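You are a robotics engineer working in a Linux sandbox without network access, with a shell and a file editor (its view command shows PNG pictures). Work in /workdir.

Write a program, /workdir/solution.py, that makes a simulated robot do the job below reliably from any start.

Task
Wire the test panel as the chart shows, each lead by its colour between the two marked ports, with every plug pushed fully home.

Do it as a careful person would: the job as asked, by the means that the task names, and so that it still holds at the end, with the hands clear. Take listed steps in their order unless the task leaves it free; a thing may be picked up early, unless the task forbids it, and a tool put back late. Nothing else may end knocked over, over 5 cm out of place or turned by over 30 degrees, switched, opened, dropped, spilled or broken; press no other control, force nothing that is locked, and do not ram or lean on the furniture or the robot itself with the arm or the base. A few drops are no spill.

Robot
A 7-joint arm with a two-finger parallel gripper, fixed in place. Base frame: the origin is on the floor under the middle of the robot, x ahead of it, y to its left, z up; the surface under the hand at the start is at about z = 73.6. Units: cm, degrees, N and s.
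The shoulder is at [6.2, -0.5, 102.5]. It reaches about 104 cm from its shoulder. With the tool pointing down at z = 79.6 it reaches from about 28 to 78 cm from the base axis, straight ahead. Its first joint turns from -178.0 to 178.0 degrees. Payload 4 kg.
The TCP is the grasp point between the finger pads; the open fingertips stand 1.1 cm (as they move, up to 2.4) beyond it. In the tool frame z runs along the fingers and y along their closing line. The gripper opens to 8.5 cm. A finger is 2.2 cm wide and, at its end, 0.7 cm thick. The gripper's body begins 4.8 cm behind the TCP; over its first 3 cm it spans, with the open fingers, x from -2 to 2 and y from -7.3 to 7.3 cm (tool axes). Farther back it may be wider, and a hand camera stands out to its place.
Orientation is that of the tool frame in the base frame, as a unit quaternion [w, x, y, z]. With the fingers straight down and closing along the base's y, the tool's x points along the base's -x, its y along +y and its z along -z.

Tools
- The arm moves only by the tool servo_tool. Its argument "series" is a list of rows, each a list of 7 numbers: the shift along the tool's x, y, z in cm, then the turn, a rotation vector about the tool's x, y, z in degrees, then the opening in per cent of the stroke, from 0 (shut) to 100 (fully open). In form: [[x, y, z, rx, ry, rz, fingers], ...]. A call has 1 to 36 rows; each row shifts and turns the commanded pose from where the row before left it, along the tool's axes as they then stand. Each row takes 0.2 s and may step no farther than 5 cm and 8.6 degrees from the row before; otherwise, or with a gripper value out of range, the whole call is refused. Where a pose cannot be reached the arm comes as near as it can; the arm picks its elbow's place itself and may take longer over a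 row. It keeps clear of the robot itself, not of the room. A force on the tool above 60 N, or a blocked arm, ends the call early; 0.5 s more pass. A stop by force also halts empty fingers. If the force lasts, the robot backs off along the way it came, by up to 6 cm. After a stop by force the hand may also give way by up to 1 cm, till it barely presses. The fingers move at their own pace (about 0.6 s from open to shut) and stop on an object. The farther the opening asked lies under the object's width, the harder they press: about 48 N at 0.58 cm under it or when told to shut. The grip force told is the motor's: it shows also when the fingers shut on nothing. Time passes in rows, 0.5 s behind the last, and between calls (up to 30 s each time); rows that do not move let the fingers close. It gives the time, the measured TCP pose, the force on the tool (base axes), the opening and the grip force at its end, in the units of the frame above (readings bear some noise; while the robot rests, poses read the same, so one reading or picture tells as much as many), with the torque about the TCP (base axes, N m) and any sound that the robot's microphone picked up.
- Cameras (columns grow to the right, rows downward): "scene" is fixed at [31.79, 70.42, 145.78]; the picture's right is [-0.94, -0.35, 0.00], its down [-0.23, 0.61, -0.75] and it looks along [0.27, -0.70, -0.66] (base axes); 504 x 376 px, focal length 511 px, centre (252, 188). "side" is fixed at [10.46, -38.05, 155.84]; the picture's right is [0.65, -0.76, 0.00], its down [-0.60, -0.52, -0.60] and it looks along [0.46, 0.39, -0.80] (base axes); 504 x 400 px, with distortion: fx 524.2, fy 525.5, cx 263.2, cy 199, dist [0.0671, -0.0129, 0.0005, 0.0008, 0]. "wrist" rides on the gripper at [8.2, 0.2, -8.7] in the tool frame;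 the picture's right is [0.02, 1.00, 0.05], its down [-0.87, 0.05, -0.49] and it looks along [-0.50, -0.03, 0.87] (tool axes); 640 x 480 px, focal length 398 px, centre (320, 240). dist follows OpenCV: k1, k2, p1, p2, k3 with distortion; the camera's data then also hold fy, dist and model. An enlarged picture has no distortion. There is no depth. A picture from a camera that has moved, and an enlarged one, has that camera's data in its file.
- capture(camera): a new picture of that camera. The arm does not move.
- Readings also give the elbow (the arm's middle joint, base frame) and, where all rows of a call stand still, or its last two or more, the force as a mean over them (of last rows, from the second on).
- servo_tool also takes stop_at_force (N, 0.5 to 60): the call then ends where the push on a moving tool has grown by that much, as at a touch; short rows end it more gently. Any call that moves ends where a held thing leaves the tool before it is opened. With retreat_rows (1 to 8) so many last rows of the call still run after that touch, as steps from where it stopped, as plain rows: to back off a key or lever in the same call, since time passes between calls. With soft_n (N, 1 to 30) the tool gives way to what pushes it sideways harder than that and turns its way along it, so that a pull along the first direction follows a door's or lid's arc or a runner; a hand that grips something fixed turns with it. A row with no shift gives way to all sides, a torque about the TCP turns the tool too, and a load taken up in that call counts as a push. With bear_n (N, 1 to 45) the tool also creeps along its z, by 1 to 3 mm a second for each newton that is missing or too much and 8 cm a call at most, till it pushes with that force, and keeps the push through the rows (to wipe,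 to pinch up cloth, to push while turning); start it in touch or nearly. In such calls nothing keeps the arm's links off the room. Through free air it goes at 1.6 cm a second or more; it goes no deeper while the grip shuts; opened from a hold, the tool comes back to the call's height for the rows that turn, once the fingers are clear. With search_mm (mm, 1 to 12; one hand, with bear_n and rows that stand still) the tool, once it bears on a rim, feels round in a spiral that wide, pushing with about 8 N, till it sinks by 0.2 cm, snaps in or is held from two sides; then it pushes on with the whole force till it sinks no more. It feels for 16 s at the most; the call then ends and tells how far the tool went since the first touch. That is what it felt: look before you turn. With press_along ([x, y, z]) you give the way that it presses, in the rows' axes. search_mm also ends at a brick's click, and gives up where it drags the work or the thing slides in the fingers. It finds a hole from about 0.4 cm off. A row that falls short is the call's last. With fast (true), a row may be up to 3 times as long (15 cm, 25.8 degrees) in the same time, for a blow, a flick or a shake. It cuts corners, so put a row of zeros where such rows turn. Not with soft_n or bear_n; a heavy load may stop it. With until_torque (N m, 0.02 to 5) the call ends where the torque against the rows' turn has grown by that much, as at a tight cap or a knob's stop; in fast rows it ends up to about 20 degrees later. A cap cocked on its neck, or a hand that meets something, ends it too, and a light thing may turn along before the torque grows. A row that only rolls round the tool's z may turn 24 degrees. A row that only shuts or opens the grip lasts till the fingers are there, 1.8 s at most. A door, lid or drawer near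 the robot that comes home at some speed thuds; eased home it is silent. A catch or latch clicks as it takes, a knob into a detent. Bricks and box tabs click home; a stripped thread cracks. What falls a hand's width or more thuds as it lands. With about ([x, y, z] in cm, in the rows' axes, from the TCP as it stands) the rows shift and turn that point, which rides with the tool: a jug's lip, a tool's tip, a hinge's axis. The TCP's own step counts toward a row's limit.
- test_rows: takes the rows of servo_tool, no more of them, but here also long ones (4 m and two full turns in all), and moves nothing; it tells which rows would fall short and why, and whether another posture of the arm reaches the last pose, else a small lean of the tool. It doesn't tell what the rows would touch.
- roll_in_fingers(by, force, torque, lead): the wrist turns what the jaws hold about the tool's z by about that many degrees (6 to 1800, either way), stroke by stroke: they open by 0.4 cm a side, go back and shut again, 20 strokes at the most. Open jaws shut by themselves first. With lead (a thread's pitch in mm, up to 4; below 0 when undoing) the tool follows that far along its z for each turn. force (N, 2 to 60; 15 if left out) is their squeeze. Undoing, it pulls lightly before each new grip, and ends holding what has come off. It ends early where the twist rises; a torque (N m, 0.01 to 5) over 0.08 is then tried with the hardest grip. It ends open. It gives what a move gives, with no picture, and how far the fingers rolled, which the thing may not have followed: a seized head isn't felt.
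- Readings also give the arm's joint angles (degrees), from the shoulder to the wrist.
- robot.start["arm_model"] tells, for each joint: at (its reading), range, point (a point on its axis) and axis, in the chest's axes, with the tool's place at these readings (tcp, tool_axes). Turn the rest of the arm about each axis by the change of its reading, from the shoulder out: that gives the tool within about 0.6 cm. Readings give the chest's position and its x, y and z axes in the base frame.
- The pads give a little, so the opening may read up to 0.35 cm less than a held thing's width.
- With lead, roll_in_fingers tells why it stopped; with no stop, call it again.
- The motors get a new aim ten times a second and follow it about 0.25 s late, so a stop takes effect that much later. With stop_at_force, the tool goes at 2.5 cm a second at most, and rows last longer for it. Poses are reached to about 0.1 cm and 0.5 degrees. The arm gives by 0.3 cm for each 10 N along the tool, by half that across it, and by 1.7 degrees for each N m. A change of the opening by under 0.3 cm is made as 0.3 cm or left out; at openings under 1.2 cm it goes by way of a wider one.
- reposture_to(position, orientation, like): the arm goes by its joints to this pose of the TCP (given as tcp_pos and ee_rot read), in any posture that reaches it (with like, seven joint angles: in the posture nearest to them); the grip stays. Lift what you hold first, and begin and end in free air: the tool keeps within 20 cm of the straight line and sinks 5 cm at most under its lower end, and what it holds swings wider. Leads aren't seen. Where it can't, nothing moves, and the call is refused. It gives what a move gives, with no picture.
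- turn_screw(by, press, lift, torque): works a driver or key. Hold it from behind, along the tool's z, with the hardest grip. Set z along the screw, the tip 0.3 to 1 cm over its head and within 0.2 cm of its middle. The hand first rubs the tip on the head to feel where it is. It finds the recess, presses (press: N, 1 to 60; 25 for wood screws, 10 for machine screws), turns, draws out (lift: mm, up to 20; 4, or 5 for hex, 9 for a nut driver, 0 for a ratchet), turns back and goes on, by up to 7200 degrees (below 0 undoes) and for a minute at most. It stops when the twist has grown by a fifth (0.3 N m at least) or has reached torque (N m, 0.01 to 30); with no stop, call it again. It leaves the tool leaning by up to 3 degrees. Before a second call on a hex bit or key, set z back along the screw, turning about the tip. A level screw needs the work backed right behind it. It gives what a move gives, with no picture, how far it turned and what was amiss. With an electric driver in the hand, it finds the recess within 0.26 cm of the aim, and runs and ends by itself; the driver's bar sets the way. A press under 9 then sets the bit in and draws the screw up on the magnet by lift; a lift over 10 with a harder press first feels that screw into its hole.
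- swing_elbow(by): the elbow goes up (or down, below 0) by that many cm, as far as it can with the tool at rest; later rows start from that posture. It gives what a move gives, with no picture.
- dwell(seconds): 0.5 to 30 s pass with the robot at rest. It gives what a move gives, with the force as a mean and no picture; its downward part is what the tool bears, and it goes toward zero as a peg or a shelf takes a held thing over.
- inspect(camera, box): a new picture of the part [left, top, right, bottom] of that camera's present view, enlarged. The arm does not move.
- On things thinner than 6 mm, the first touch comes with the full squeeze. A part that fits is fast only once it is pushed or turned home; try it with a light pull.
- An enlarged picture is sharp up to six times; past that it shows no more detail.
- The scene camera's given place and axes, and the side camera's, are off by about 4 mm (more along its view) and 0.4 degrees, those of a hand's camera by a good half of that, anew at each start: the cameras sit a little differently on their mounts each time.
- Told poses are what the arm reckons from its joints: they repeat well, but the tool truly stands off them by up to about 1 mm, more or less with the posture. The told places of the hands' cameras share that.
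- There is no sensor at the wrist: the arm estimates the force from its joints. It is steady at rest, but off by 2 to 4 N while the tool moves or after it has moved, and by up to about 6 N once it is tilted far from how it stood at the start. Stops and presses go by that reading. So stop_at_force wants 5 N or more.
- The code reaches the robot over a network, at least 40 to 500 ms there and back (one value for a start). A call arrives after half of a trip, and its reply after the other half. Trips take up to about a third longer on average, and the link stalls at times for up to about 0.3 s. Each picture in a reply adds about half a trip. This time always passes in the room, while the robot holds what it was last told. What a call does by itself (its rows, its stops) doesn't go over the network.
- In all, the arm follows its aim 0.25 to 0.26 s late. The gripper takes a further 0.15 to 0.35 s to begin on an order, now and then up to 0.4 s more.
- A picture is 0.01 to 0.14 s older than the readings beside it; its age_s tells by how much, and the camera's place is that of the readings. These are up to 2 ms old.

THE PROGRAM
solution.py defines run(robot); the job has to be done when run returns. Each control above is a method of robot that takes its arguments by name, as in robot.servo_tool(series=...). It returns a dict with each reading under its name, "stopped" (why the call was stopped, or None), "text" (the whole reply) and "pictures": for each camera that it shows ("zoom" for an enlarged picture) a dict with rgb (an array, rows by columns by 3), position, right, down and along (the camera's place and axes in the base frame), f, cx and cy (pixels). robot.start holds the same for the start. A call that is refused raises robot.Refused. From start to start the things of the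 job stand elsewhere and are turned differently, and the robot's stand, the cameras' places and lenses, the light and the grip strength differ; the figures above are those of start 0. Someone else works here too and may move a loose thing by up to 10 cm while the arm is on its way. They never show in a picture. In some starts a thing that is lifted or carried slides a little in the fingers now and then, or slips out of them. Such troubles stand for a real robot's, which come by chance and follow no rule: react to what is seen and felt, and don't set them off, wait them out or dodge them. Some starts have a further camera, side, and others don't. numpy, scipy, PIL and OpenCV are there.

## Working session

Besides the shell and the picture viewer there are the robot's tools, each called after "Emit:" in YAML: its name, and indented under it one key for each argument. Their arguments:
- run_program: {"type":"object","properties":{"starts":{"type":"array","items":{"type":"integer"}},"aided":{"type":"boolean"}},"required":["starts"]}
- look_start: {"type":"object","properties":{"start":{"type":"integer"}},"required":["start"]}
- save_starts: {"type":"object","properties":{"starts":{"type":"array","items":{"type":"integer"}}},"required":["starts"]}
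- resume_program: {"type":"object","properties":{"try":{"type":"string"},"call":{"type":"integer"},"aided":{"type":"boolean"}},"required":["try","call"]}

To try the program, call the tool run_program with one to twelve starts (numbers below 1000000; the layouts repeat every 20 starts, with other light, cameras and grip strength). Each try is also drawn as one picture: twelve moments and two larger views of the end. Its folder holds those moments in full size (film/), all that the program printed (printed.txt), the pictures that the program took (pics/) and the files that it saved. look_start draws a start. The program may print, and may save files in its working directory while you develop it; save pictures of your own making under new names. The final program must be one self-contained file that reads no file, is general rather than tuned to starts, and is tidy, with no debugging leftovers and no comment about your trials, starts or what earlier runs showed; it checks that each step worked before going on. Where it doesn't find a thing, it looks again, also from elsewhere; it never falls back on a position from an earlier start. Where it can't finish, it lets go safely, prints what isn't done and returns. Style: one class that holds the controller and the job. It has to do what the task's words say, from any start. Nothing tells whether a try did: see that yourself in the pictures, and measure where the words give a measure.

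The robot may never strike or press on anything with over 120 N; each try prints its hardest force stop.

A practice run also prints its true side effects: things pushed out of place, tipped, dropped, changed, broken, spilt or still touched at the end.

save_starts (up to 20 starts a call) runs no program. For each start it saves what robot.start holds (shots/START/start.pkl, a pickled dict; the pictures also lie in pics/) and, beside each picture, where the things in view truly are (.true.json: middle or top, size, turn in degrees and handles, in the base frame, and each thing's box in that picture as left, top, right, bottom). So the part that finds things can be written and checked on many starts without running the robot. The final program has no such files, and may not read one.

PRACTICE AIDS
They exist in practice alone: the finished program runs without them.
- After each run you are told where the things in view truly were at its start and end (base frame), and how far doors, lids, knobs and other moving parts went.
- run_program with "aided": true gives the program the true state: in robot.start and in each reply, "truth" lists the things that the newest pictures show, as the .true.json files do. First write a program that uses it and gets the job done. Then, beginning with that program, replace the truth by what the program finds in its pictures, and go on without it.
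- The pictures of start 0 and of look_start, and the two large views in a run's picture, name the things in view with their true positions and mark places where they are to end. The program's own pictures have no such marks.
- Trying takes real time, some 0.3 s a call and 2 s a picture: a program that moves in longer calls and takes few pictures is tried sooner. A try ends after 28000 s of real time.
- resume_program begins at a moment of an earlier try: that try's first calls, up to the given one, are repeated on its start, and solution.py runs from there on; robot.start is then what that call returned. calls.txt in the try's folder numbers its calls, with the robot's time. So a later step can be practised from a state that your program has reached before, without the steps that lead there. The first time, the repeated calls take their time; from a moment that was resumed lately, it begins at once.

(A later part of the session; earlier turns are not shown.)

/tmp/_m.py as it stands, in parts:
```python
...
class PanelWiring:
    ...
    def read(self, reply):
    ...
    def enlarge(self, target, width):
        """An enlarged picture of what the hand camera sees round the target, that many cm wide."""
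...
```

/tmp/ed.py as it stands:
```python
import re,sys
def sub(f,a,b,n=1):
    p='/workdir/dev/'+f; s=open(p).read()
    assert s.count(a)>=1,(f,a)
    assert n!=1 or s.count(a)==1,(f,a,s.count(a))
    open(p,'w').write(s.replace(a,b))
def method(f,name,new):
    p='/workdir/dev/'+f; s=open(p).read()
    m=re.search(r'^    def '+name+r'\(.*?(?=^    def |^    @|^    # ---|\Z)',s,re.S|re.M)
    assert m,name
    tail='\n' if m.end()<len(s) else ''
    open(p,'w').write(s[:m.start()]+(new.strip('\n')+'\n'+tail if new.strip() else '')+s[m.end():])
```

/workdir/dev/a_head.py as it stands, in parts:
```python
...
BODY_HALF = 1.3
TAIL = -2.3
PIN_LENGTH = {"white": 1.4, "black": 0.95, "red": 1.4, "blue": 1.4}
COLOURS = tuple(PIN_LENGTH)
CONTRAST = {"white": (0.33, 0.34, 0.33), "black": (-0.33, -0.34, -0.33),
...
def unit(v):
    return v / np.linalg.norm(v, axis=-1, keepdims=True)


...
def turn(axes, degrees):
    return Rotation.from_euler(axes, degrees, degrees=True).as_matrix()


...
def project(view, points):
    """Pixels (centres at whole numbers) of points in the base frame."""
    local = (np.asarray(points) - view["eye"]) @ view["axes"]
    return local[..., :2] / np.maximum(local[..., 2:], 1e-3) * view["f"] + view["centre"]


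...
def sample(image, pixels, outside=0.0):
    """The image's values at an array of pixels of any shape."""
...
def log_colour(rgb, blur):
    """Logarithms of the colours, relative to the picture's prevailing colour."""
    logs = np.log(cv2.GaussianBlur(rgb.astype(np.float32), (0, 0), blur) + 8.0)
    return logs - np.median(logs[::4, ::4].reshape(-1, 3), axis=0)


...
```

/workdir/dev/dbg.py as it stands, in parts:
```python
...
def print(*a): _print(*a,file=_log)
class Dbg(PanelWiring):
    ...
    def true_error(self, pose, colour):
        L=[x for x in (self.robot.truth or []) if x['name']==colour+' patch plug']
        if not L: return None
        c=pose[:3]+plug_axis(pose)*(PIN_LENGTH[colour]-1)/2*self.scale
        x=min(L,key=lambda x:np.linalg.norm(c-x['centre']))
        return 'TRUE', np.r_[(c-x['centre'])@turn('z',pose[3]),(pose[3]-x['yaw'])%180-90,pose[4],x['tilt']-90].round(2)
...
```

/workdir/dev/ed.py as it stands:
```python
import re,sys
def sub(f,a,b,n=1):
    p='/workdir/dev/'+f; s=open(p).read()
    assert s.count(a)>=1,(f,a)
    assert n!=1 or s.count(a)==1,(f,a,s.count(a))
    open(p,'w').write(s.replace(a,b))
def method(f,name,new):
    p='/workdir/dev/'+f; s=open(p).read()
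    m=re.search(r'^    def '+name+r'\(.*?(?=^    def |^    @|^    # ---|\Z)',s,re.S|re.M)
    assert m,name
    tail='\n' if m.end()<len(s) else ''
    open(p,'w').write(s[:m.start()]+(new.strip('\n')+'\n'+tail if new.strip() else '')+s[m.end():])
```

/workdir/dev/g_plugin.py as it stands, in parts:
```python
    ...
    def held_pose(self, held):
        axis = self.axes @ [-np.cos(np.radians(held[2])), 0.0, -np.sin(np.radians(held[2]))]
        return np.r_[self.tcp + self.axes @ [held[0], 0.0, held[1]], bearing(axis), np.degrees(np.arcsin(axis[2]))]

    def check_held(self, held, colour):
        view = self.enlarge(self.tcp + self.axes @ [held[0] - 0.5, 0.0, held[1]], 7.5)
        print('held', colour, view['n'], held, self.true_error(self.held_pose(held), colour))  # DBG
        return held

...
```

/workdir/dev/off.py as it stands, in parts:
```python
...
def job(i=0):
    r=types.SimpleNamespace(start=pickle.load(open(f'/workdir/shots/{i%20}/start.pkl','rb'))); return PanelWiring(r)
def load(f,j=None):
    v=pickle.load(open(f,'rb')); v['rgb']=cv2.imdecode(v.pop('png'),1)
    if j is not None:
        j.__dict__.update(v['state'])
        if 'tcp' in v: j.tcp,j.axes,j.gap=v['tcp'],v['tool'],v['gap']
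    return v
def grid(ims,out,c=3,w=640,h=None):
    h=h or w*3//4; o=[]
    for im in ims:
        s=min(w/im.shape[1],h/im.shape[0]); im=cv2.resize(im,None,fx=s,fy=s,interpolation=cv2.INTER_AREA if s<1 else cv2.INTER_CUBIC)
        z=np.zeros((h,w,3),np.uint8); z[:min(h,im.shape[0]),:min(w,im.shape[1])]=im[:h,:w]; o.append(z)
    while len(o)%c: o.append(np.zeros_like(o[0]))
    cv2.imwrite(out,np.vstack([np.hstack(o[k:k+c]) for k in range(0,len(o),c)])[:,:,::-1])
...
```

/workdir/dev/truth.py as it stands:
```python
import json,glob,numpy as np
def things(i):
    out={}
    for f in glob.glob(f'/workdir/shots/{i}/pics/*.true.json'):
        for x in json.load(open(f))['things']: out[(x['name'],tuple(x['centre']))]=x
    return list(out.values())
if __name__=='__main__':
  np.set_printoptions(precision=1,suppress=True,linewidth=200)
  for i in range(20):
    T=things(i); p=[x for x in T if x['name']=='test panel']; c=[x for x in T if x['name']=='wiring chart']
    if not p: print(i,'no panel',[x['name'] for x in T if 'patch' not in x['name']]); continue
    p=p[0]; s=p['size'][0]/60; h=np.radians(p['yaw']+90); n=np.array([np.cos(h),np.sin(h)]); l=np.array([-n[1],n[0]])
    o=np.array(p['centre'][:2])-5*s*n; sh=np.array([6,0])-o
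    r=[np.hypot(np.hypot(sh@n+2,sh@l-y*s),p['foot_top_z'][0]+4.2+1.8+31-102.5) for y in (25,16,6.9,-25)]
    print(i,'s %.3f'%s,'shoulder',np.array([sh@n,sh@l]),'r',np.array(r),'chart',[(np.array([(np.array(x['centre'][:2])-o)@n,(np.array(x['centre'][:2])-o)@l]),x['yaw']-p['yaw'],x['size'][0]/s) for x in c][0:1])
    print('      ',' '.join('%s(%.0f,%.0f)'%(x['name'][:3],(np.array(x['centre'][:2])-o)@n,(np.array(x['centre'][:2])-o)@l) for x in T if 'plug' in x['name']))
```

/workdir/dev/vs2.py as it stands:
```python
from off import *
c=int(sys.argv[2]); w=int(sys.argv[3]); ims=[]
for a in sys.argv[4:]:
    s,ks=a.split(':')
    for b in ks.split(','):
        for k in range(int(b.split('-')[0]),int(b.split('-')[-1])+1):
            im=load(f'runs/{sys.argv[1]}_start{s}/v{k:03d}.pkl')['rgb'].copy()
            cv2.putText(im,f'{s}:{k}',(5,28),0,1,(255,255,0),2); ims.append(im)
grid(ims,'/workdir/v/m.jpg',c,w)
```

View /workdir/v/m.jpg

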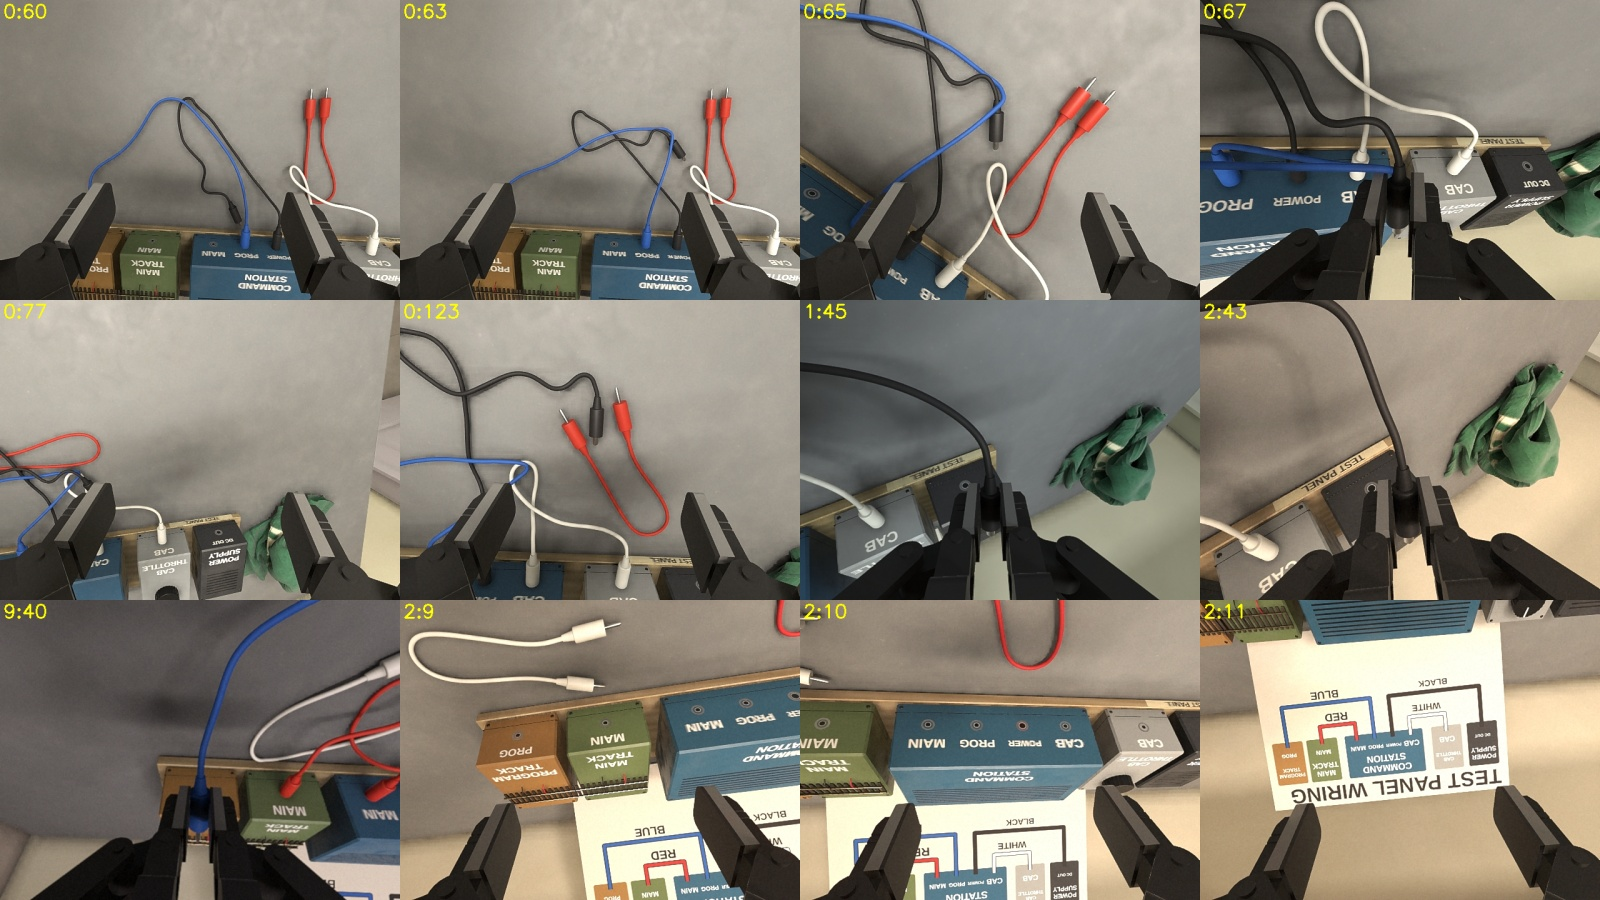

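```bash
cd /workdir && cat > /tmp/s.py <<'E'
import sys,re
for d in sys.argv[1:]:
    L=open(d+'/log.txt').read().split('\n'); rel=[]
    for i,l in enumerate(L):
        if l.startswith('examine'): h=float(l.split('height')[1].split()[0]); rise=l.split(']')[0].split()[-1]; rel=[]
        if l.startswith('held'): hv=l.split()[2] if not rel else hv; he=re.search(r'array\(\[(.*?)\]',l).group(1) if not rel else he
        if l.startswith('  rel'): rel.append(l[6:].split(']')[0])
        if l.startswith('  push'): last=l; F=re.search(r'F \[.*?\] gap \S+ \S+',L[i-1]).group(0)
        if l.startswith('gap'): print(d[-2:],'v'+hv,'h%.2f'%h,rise,rel[0],'|',last[7:].split(']')[0],F,'|',he.replace(' ','')[:17])
E
python3 /tmp/s.py runs/009_*; ./py dev/vs2.py 009 5 320 0:17,20,55,57,58 1:15,18,19,38,39 2:20,34,37 4:18,19
```

```text
t0 v20 h0.08 1.112 [-1.264 -0.015  0.094 | white 2 [0.08  0.015 0.174 F [-14.2  -0.5   5.2] gap 1.33 47.8 | 0.07,0.01,0.21,-1
t0 v28 h0.04 0.693 [-0.57   0.026  0.07  | white 1 [-0.011  0.064  0.11  F [-21.5  -2.7   7. ] gap 1.33 47.5 | 0.03,-0.03,0.11,-
t0 v38 h0.10 0.528 [-1.269  0.004  0.101 | blue 4 [0.043 0.048 0.191 F [-18.1   0.3   6.1] gap 1.33 47.8 | 0.03,0.01,0.25,-0
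t0 v46 h-0.04 1.419 [-0.466  0.038 -0.084 | blue 7 [ 0.188  0.036 -0.064 F [-15.    4.3   2. ] gap 1.33 47.4 | -0.07,0.03,-0.04,
t0 v57 h0.00 1.345 [-0.792 -0.033 -0.02  | black 3 [0.074 0.046 0.11  F [-15.9  -1.2   2.7] gap 1.33 47.7 | 0.02,-0.01,0.18,0
t1 v18 h0.11 1.093 [-1.189  0.021  0.064 | white 2 [0.08  0.094 0.184 F [-12.9  -5.7   3. ] gap 1.18 34.0 | -0.07,-0.02,0.07,
t1 v30 h0.17 -1.729 [-0.954  0.019  0.095 | white 1 [0.142 0.044 0.135 F [-9.3 -5.5  3.8] gap 1.18 33.3 | -0.1,0.05,0.02,-0
t1 v38 h0.05 -0.319 [-0.679  0.114 -0.022 | black 3 [0.08  0.086 0.058 F [-13.6  -7.2   1.1] gap 1.26 33.6 | -0.09,0.02,-0.02,
t2 v21 h0.01 0.559 [-0.452  0.048  0.045 | white 2 [0.106 0.058 0.035 F [-12.9   0.7   2.6] gap 1.32 20.2 | 0.03,0.04,-0.,-0.
t2 v29 h0.32 -12.522 [-0.48   0.047 -0.05  | white 1 [ 0.096  0.07  -0.04  F [-9.5  0.5  2.6] gap 1.32 20.6 | 0.01,0.01,-0.16,0
t2 v37 h-0.10 -0.801 [-0.504  0.072 -0.099 | black 3 [ 0.034  0.088 -0.119 F [-12.3  -0.2   2.2] gap 1.32 21.0 | -0.02,0.02,-0.2,-
t3 v18 h0.09 -0.479 [-0.899  0.012  0.091 | white 2 [0.06  0.017 0.111 F [-12.   -7.2   6.5] gap 1.24 80.6 | 0.02,0.06,0.01,5.
t3 v26 h0.25 -6.784 [-1.004 -0.013  0.058 | white 1 [-0.033 -0.001  0.088 F [-10.1  -7.1   6.1] gap 1.24 81.1 | -0.11,0.04,0.03,0
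t3 v34 h0.08 0.394 [-0.754  0.024  0.008 | black 3 [0.019 0.014 0.098 F [-10.4  -6.2   2.3] gap 1.24 81.0 | -0.03,0.05,-0.08,
t4 v18 h0.19 0.57 [-1.284  0.023  0.046 | white 2 [0.085 0.007 0.226 F [-20.2  -9.4   5.6] gap 1.23 89.8 | 0.04,0.06,0.17,-1
t4 v30 h0.06 -0.022 [-0.671  0.022  0.005 | white 1 [-0.056  0.029  0.075 F [-15.4  -7.1   4.3] gap 1.28 89.4 | -0.1,-0.03,0.06,-
t4 v38 h-0.02 0.726 [-0.589  0.052 -0.087 | black 3 [-0.006  0.04  -0.047 F [-12.7  -4.    4.2] gap 1.23 90.6 | -0.13,0.03,-0.07,
t9 v18 h0.14 0.512 [-1.177  0.002  0.141 | red 5 [0.115 0.041 0.181 F [-10.8   0.4   5.5] gap 1.32 86.9 | -0.06,0.05,-0.03,
t9 v26 h0.16 -4.621 [-0.398 -0.019  0.054 | red 6 [ 0.113 -0.001  0.054 F [-9.2  0.5  5. ] gap 1.32 86.7 | -0.03,0.12,-0.09,
t9 v34 h0.04 0.199 [-0.421  0.037  0.057 | blue 4 [0.121 0.046 0.077 F [-13.7  -1.3   3.8] gap 1.32 86.8 | -0.04,0.08,-0.02,
```

View /workdir/v/m.jpg

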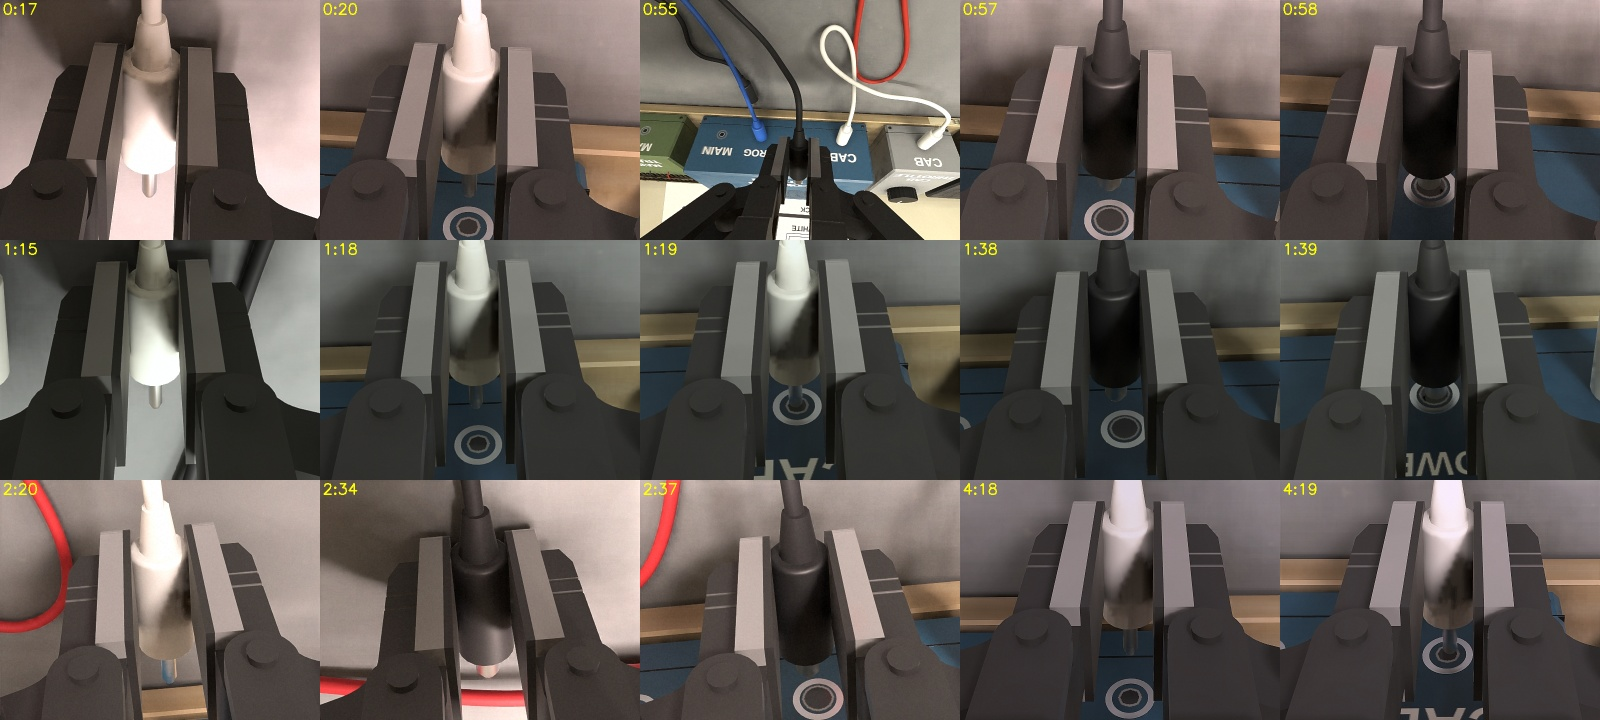

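```bash
cd /workdir && cat > /tmp/e.py <<'E'
from ed import *
method('g_plugin.py','check_held','''
    def held_outline(self, colour):
        """Points on those edges of a plug that show between the fingers, and the way the edges run there."""
        tip, pin = BODY_HALF + PIN_LENGTH[colour], PIN_RADIUS[colour]
        arcs = ((BODY_HALF - 0.02, 0.63, np.linspace(-50, 50, 13)), (0.02 - BODY_HALF, 0.63, (-130, -120, 120, 130)),
                (0.02 - BODY_HALF, 0.63, np.linspace(-50, 50, 5)), (-BODY_HALF, 0.41, (-60, -30, 0, 30, 60)),
                (TAIL, 0.27, (-40, 0, 40)), (tip - 0.05, pin - 0.04, (-50, -25, 0, 25, 50)))
        edges = [((t, radius * np.sin(angle), radius * np.cos(angle)), (0.0, np.cos(angle), -np.sin(angle)))
                 for t, radius, angles in arcs for angle in np.radians(angles)]
        for side in (-1, 1):
            edges += [((t, side * (0.41 + 0.135 * (t + BODY_HALF)), 0.0), (1.0, side * 0.135, 0.0))
                      for t in np.linspace(-2.25, -1.75, 5)]
            edges += [((t, side * pin, 0.0), (1.0, 0.0, 0.0)) for t in np.arange(tip - 0.15, 2.0, -0.15)]
        return np.transpose(edges, (1, 0, 2)) * self.scale

    def held_scores(self, view, colour, holds, blur):
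        """How well the picture's edges bear out each of these ways of holding the plug, from 0 to 1."""
        per_cm = view["f"] / np.linalg.norm(view["tcp"] - view["eye"])
        logs = log_colour(view["rgb"], blur * per_cm)
        across, down = (np.gradient(logs, axis=axis) * blur * per_cm for axis in (1, 0))
        tensor = np.dstack([(across * across).sum(-1), (across * down).sum(-1), (down * down).sum(-1)])
        tensor /= tensor[..., :1] + tensor[..., 2:] + 0.12 ** 2
        points, runs = self.held_outline(colour)
        frames = view["tool"] @ np.diag([-1.0, 1.0, -1.0]) @ turn("y", -holds[:, 3:])
        placed = (view["tcp"] + holds[:, :3] @ view["tool"].T)[:, None] + points @ frames.transpose(0, 2, 1)
        pixels = project(view, placed)
        run = unit(project(view, placed + 0.01 * runs @ frames.transpose(0, 2, 1)) - pixels)
        weights = np.dstack([run[..., 1] ** 2, -2 * run[..., 0] * run[..., 1], run[..., 0] ** 2])
        return np.sqrt(np.abs((sample(tensor, pixels) * weights).sum(-1))).mean(1)

    def fit_held(self, view, colour, held, spread):
        """The hold that suits the picture best, about within the spread of the given one, and its score."""
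        best = held
        for blur, spans, counts in ((0.04, 2.5 * np.array(spread), (35, 3, 19, 19)), (0.02, (0.2, 0.04, 0.2, 5), (15, 5, 15, 7)),
                                    (0.015, (0.06, 0.02, 0.06, 2), (9, 5, 9, 5))):
            steps = [np.linspace(-span, span, count) for span, count in zip(spans, counts)]
            holds = best + np.stack(np.meshgrid(*steps), -1).reshape(-1, 4)
            scores = self.held_scores(view, colour, holds, blur)
            chosen = np.argmax(scores - 0.012 * (((holds - held) / spread) ** 2).sum(1))
            best = holds[chosen]
        return best, scores[chosen]

    def check_held(self, held, colour):
        view = self.enlarge(self.tcp + self.axes @ [held[0] - 0.5, 0.0, held[1]], 7.5)
        print('held', colour, view['n'], held, self.true_error(self.held_pose(held), colour))  # DBG
        return held
''')
sub('a_head.py','COLOURS = tuple','PIN_RADIUS = {"white": 0.18, "black": 0.28, "red": 0.18, "blue": 0.18}\nCOLOURS = tuple')
E
./py /tmp/e.py; cat > /tmp/h.py <<'E'
from off import *
import re
cases=[]
for d in sorted(glob.glob('runs/009_*')):
    cur=[]
    for l in open(d+'/log.txt'):
        if l.startswith('examine'): h=float(l.split('height')[1].split()[0]); rise=np.radians(float(l.split(']')[0].split()[-1])); h-=1.3*abs(np.sin(rise))*(abs(rise)>0.03); cur=[]
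        if l.startswith('held'):
            x=[float(a) for a in l.split('[')[1].split(']')[0].split()]; cur.append((d,l.split()[1],int(l.split()[2]),np.array([x[0],0,x[1]+h,x[2]])))
        if l.startswith('gap'): cases.append(cur[:3])
ims=[]
for c in cases:
    out=[]
    for d,col,n,held in c:
        j=job(int(d.split('start')[1])); v=load(f'{d}/v{n:03d}.pkl',j)
        t=time.time(); b,s=j.fit_held(v,col,held,[0.5,0.02,0.3,12]); t=time.time()-t
        b2,s2=j.fit_held(v,col,held,[0.07,0.02,0.05,1.5])
        out.append('%s %.2f/%s %.2f'%((b-held).round(2)[[0,2,3]],s,(b2-held).round(2)[[0,1,2]],s2) if n!=c[0][2] else '%s'%(b-held).round(2)[[0,2,3]])
        if n==c[1][2]:
            im=v['rgb'].copy(); P,_=j.held_outline(col); R=v['tool']@np.diag([-1.,1,-1])@turn('y',-b[3])
            U=project(v,v['tcp']+v['tool']@b[:3]+P@R.T)
            for u in U: cv2.circle(im,(int(round(u[0])),int(round(u[1]))),1,(0,255,0),-1)
            cx=int(U[:,0].mean()); ims.append(im[:420,cx-80:cx+80])
    print(d[-2:],col,n,' | '.join(out).replace('  ',' '))
print(t); grid(ims,'v/m.jpg',10,160,420)
E
./py /tmp/h.py
```

```text
t0 white 20 [ 0.17 -0.09 -1.67] | [ 0.11 -0.08 -3.33] 0.54/[0.03 0.01 0.03] 0.52 | [ 0.28 -0.21 -3.33] 0.66/[ 0.08 -0.01 0.01] 0.63
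t0 white 28 [ 0.07 -0.13 -3.33] | [-0.14 0.15 2.67] 0.54/[-0.02 0.01 -0. ] 0.52 | [ 0.09 -0.16 -3.33] 0.57/[-0.03 0.03 0. ] 0.54
t0 blue 38 [ 0.07 -0.09 -2.67] | [-0.13 0.18 1.67] 0.77/[0.02 0.03 0.03] 0.73 | [ 0.03 -0.03 -2.67] 0.68/[ 0.02 0.02 -0. ] 0.68
t0 blue 46 [ 0.09 -0.13 -1.67] | [-0.15 0.09 1.67] 0.76/[-0.06 0.02 0. ] 0.76 | [-0.06 -0.11 -1.67] 0.76/[-0.07 0.  -0.06] 0.73
t0 black 57 [ 0.19 -0.15 -2.33] | [ 0.  -0.01 -3.33] 0.73/[-0.01 0.  0.03] 0.74 | [-0.18 0.28 1.67] 0.71/[0.04 0.04 0.04] 0.68
t1 white 18 [ 0.11 -0.15 -1.67] | [ 0.19 -0.22 -3.33] 0.58/[ 0.  -0.02 0. ] 0.54 | [ 0.22 -0.31 -3.33] 0.71/[-0.02 -0.06 -0.03] 0.64
t1 white 30 [ 0.14 -0.26 -2.67] | [-0.32 0.16 -8.67] 0.45/[-0.05 -0.06 -0.03] 0.51 | [ 0.13 -0.17 -2.33] 0.57/[-0.02 -0.05 0. ] 0.55
t1 black 38 [ 0.09 -0.17 0. ] | [-0.17 0.05 -4. ] 0.60/[-0.03 -0.1 -0.01] 0.73 | [ 0.12 -0.13 -3.33] 0.77/[ 0.  -0.01 0.01] 0.75
t2 white 21 [ 0.07 -0.15 -2.67] | [ 0.03 -0.09 -2.67] 0.58/[-0.02 -0.02 -0.01] 0.57 | [ 0.13 -0.24 -3.33] 0.65/[-0.04 -0.02 -0.04] 0.63
t2 white 29 [ 0.16 -0.24 -1.67] | [ 0.16 -0.23 -1. ] 0.55/[-0.01 0.01 -0.06] 0.52 | [ 0.1 -0.32 -1.67] 0.60/[-0.11 0.  -0.1 ] 0.54
t2 black 37 [-0.03 -0.03 0. ] | [-0.16 0.1  1.67] 0.77/[-0.05 -0.03 0. ] 0.76 | [-0.18 0.11 0.67] 0.76/[-0.09 -0.03 0. ] 0.77
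t3 white 18 [ 0.13 -0.18 -1.67] | [ 0.07 -0.14 -1.67] 0.55/[-0.03 0.02 -0.01] 0.52 | [ 0.14 -0.25 -1.67] 0.70/[-0.03 -0.03 -0.04] 0.65
t3 white 26 [ 0.05 -0.16 -0.67] | [-0.05 -0.06 0.67] 0.58/[-0.06 0.01 -0.06] 0.58 | [-0.22 -0.  -1.67] 0.58/[-0.12 0.  -0.07] 0.55
t3 black 34 [ 0.1 -0.17 -0.67] | [ 0.06 -0.19 -3.33] 0.77/[-0.06 -0.02 -0.03] 0.72 | [ 0.07 -0.25 -3.33] 0.75/[-0.05 -0.04 -0.09] 0.71
t4 white 18 [ 0.16 -0.2 -1.67] | [ 0.11 -0.05 -2.33] 0.54/[0.06 0.01 0.03] 0.53 | [ 0.1 -0.1 -0.67] 0.69/[0.02 0.01 0. ] 0.66
t4 white 30 [-0.  -0.1 -1.67] | [-0.22 0.07 -1.67] 0.56/[-0.09 0.  -0.03] 0.55 | [-0.03 -0.12 -2.67] 0.61/[-0.08 0.02 -0.03] 0.58
t4 black 38 [ 0.04 -0.11 -3.33] | [-0.05 -0.12 -2.67] 0.77/[-0.09 0.  -0.04] 0.74 | [-0.09 -0.17 -1.67] 0.76/[-0.15 -0.01 -0.08] 0.75
t9 red 18 [ 0.06 -0.13 -2.67] | [0.05 0.08 0. ] 0.73/[0.11 0.02 0.01] 0.73 | [ 0.04 -0.13 -1.67] 0.74/[-0.04 -0.03 -0.03] 0.73
t9 red 26 [ 0.14 -0.22 -0.67] | [-0.19 0.13 -2.67] 0.67/[-0.03 -0.06 0.01] 0.68 | [ 0.04 -0.05 0. ] 0.71/[ 0.01 -0.05 -0.01] 0.72
t9 blue 34 [ 0.17 -0.26 -1.67] | [ 0.07 -0.01 -1. ] 0.75/[ 0.04 -0.01 0.01] 0.75 | [ 0.22 -0.24 -1.67] 0.68/[-0.02 0.  -0.01] 0.65
0.543555736541748
```

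View /workdir/v/m.jpg

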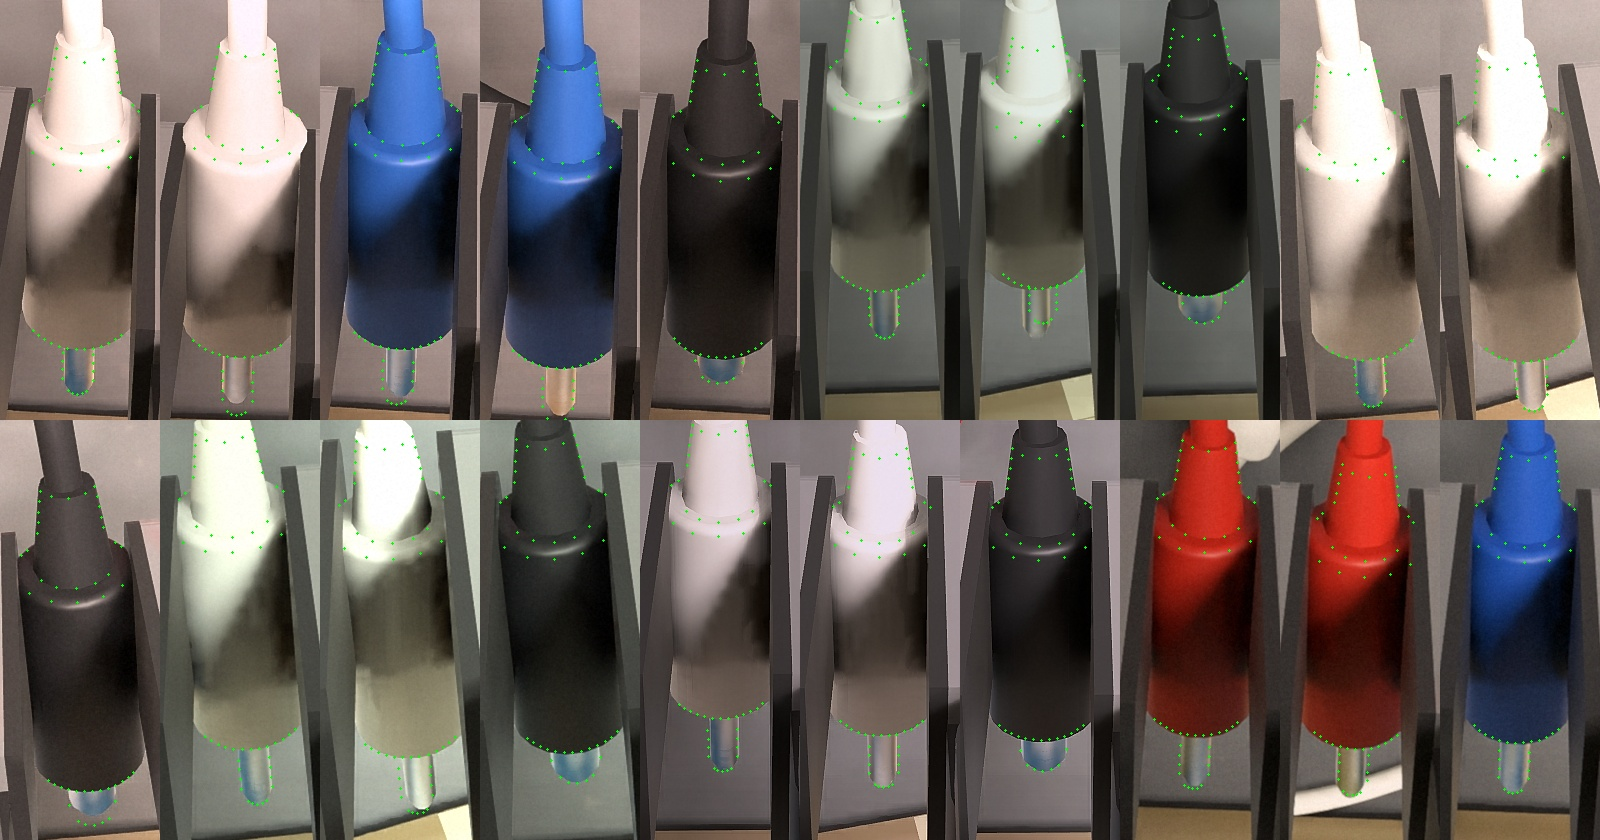

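```bash
cd /workdir && cat > /tmp/h2.py <<'E'
exec(open('/tmp/h.py').read().split('ims=[]')[0])
P=dict(ft=1.28,fr=0.63,rt=-1.26,rr=0.63,bt=-1.3,br=0.41,et=-2.3,er=0.27,tip=-0.05,tr=-0.04,tipk=-0.05,trk=-0.04,pin=0.18,pink=0.28,body=0.65)
def model(P,col,scale):
    k='k' if col=='black' else ''
    tip,pin=BODY_HALF+PIN_LENGTH[col],P['pin'+k]
    arcs=((P['ft'],P['fr'],np.linspace(-60,60,11)),(P['rt'],P['rr'],(-135,-125,-115,115,125,135)),(P['bt'],P['br'],(-60,-30,0,30,60)),
          (P['et'],P['er'],(-130,-120,-40,0,40,120,130)),(tip+P['tip'+k],pin+P['tr'+k],(-50,-25,0,25,50)))
    e=[((t,r*np.sin(a),r*np.cos(a)),(0,np.cos(a),-np.sin(a))) for t,r,A in arcs for a in np.radians(A)]
    for s in (-1,1):
        e+=[((t,s*np.interp(t,[-2.3,-1.3],[P['er'],P['br']]),0),(1,s*.135,0)) for t in np.linspace(-2.25,-1.7,4)]
        e+=[((t,s*pin,0),(1,0,0)) for t in np.arange(tip-0.2,2.0,-0.2)]
        e+=[((t,s*P['body'],0),(1,0,0)) for t in (-1.1,-0.8,0.8,1.1)]
    return np.transpose(e,(1,0,2))*scale
data=[]
for c in cases:
    for d,col,n,held in c:
        j=job(int(d.split('start')[1])); v=load(f'{d}/v{n:03d}.pkl',j); blur=0.015
        per_cm=v['f']/np.linalg.norm(v['tcp']-v['eye']); logs=log_colour(v['rgb'],blur*per_cm)
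        a,b=(np.gradient(logs,axis=ax)*blur*per_cm for ax in (1,0)); T=np.dstack([(a*a).sum(-1),(a*b).sum(-1),(b*b).sum(-1)]); T/=T[...,:1]+T[...,2:]+0.12**2
        data.append([v,col,held,held.copy(),T,j.scale])
def sc(D,holds,P):
    v,col,_,_,T,scale=D; pts,runs=model(P,col,scale)
    F=(v['tool']@np.diag([-1.,1,-1])@turn('y',-holds[:,3:])).transpose(0,2,1)
    pl=(v['tcp']+holds[:,:3]@v['tool'].T)[:,None]+pts@F; px=project(v,pl); r=unit(project(v,pl+0.01*runs@F)-px)
    w=np.dstack([r[...,1]**2,-2*r[...,0]*r[...,1],r[...,0]**2]); return np.sqrt(np.abs((sample(T,px)*w).sum(-1))).mean(1)
G=np.stack(np.meshgrid(np.linspace(-.2,.2,27),np.linspace(-.1,.1,21),np.linspace(-.1,.1,7),[-1.5,0,1.5]),-1).reshape(-1,4)
for it in range(3):
    for D in data:
        s=sc(D,D[2]+G,P)-0.012*((G/[.1,.1,.04,1])**2).sum(1); D[3]=D[2]+G[s.argmax()]
    m=np.mean([D[3]-D[2] for D in data],0); print('mean',m,np.std([D[3]-D[2] for D in data],0))
    for k in P:
        xs=P[k]+np.linspace(-.1,.1,41); s=[np.mean([sc(D,D[3][None],{**P,k:x})[0] for D in data]) for x in xs]; P[k]=round(xs[np.argmax(s)],3)
    print(P,max(s))
E
time ./py /tmp/h2.py
```

```text
mean [-0.019 -0.009 -0.012  0.1  ] [0.055 0.036 0.022 0.464]
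{'ft': 1.295, 'fr': 0.63, 'rt': -1.265, 'rr': 0.63, 'bt': -1.305, 'br': 0.415, 'et': -2.305, 'er': 0.275, 'tip': -0.13, 'tr': -0.04, 'tipk': -0.15, 'trk': -0.06, 'pin': 0.17, 'pink': 0.275, 'body': 0.58} 0.6762262652426853
mean [-0.016 -0.011 -0.011  0.325] [0.055 0.036 0.022 0.618]
{'ft': 1.3, 'fr': 0.63, 'rt': -1.27, 'rr': 0.625, 'bt': -1.31, 'br': 0.42, 'et': -2.305, 'er': 0.28, 'tip': -0.12, 'tr': -0.045, 'tipk': -0.14, 'trk': -0.06, 'pin': 0.17, 'pink': 0.27, 'body': 0.58} 0.6974180576983796
mean [-0.016 -0.012 -0.008  0.3  ] [0.053 0.035 0.024 0.66 ]
{'ft': 1.3, 'fr': 0.63, 'rt': -1.27, 'rr': 0.625, 'bt': -1.31, 'br': 0.42, 'et': -2.305, 'er': 0.28, 'tip': -0.11, 'tr': -0.045, 'tipk': -0.13, 'trk': -0.06, 'pin': 0.17, 'pink': 0.265, 'body': 0.58} 0.7002858421926316
real	0m45.936s
user	0m44.459s
sys	0m2.261s
```

```bash
cd /workdir && cat > /tmp/e.py <<'E'
from ed import *
method('g_plugin.py','held_outline','''
    def held_outline(self, colour):
        """Points on those edges of a plug that show between the fingers, and the way the edges run there."""
        tip, pin = BODY_HALF + PIN_LENGTH[colour], PIN_RADIUS[colour]
        arcs = ((tip - 0.12, pin - 0.05, range(-50, 51, 25)), (BODY_HALF, 0.63, range(-60, 61, 12)),
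                (-1.27, 0.625, (-135, -125, -115, 115, 125, 135)), (-1.31, 0.42, range(-60, 61, 30)),
                (TAIL, 0.28, (-130, -120, -40, 0, 40, 120, 130)))
        edges = [((t, radius * np.sin(angle), radius * np.cos(angle)), (0.0, np.cos(angle), -np.sin(angle)))
                 for t, radius, angles in arcs for angle in np.radians(angles)]
        for side in (-1, 1):
            edges += [((t, side * (0.28 + 0.14 * (t - TAIL)), 0.0), (1.0, side * 0.14, 0.0))
                      for t in np.linspace(-2.25, -1.7, 5)]
            edges += [((t, side * pin, 0.0), (1.0, 0.0, 0.0)) for t in np.arange(tip - 0.2, 2.0, -0.2)]
        return np.transpose(edges, (1, 0, 2)) * self.scale
''')
sub('a_head.py','{"white": 0.18, "black": 0.28, "red": 0.18, "blue": 0.18}','{"white": 0.17, "black": 0.27, "red": 0.17, "blue": 0.17}')
method('g_plugin.py','fit_held','''
    def fit_held(self, view, colour, held, spread):
        """The hold that suits the picture best, about within the spread of the given one, and its score."""
        random = np.random.default_rng(0)
        holds = held + spread * random.normal(size=(12000, 4))
        for blur in (0.04, 0.03, 0.02, 0.015, 0.015):
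            scores = self.held_scores(view, colour, holds, blur)
            order = np.argsort(0.01 * (((holds - held) / spread) ** 2).sum(1) - scores)
            best, score = holds[order[:60]], scores[order[0]]
            first, second, third = random.choice(best, (3, 2500))
            holds = np.r_[best, first + 0.5 * (second - third) + random.normal(size=(2500, 4)) * blur * [0.5, 0.3, 0.5, 20]]
        return best[0], score
''')
E
./py /tmp/e.py; cat > /tmp/h3.py <<'E'
exec(open('/tmp/h.py').read().split('ims=[]')[0])
rng=np.random.default_rng(1); R=[]
for c in cases:
    for k,(d,col,n,held) in enumerate(c):
        j=job(int(d.split('start')[1])); v=load(f'{d}/v{n:03d}.pkl',j)
        wrong=held+rng.normal(size=4)*[0.4,0,0.25,8]
        t=time.time(); b,s=j.fit_held(v,col,wrong,np.array([0.6,0.04,0.35,14])); t=time.time()-t
        b2,s2=j.fit_held(v,col,held,np.array([0.08,0.04,0.04,1.0]))
        b3,s3=j.fit_held(v,col,held+[0,0,-0.3,0],np.array([0.08,0.04,0.04,1.0]))
        e=b-held; R.append([k,*e,e[2]-2.5*np.radians(e[3]),s,s-s2,s-s3,*(b2-held)])
R=np.array(R); print(t)
for k in range(3):
    r=R[R[:,0]==k,1:]; print(k,'mean',r.mean(0),'\n  std',r.std(0),'\n  min',r.min(0),'\n  max',r.max(0))
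E
./py /tmp/h3.py
```

```text
0.2999446392059326
0 mean [ 0.035 -0.003 -0.062  0.031 -0.064  0.733  0.005  0.032 -0.009 -0.004 -0.011  0.359] 
  std [0.057 0.026 0.074 0.795 0.072 0.054 0.004 0.019 0.029 0.026 0.015 0.615] 
  min [-0.074 -0.068 -0.204 -1.461 -0.206  0.597 -0.001  0.005 -0.041 -0.069 -0.039 -0.943] 
  max [0.119 0.049 0.078 1.127 0.056 0.821 0.017 0.08  0.076 0.048 0.015 1.505]
1 mean [-0.031 -0.01   0.009 -0.518  0.032  0.703  0.003  0.114 -0.011 -0.013  0.001  0.309] 
  std [0.127 0.043 0.154 3.288 0.076 0.125 0.012 0.08  0.052 0.042 0.016 0.644] 
  min [ -0.191  -0.107  -0.519 -10.527  -0.136   0.513  -0.043  -0.011  -0.091  -0.108  -0.029  -0.923] 
  max [0.438 0.046 0.171 2.331 0.185 0.86  0.016 0.335 0.086 0.042 0.029 1.808]
2 mean [-0.028 -0.015 -0.013  0.666 -0.042  0.727  0.005  0.094 -0.027 -0.015 -0.012  0.544] 
  std [0.066 0.033 0.079 0.683 0.086 0.068 0.006 0.087 0.061 0.034 0.023 0.659] 
  min [-0.122 -0.077 -0.166 -0.388 -0.222  0.591 -0.002  0.014 -0.148 -0.08  -0.062 -0.748] 
  max [0.117 0.053 0.14  1.753 0.141 0.848 0.019 0.296 0.092 0.059 0.032 1.986]
```

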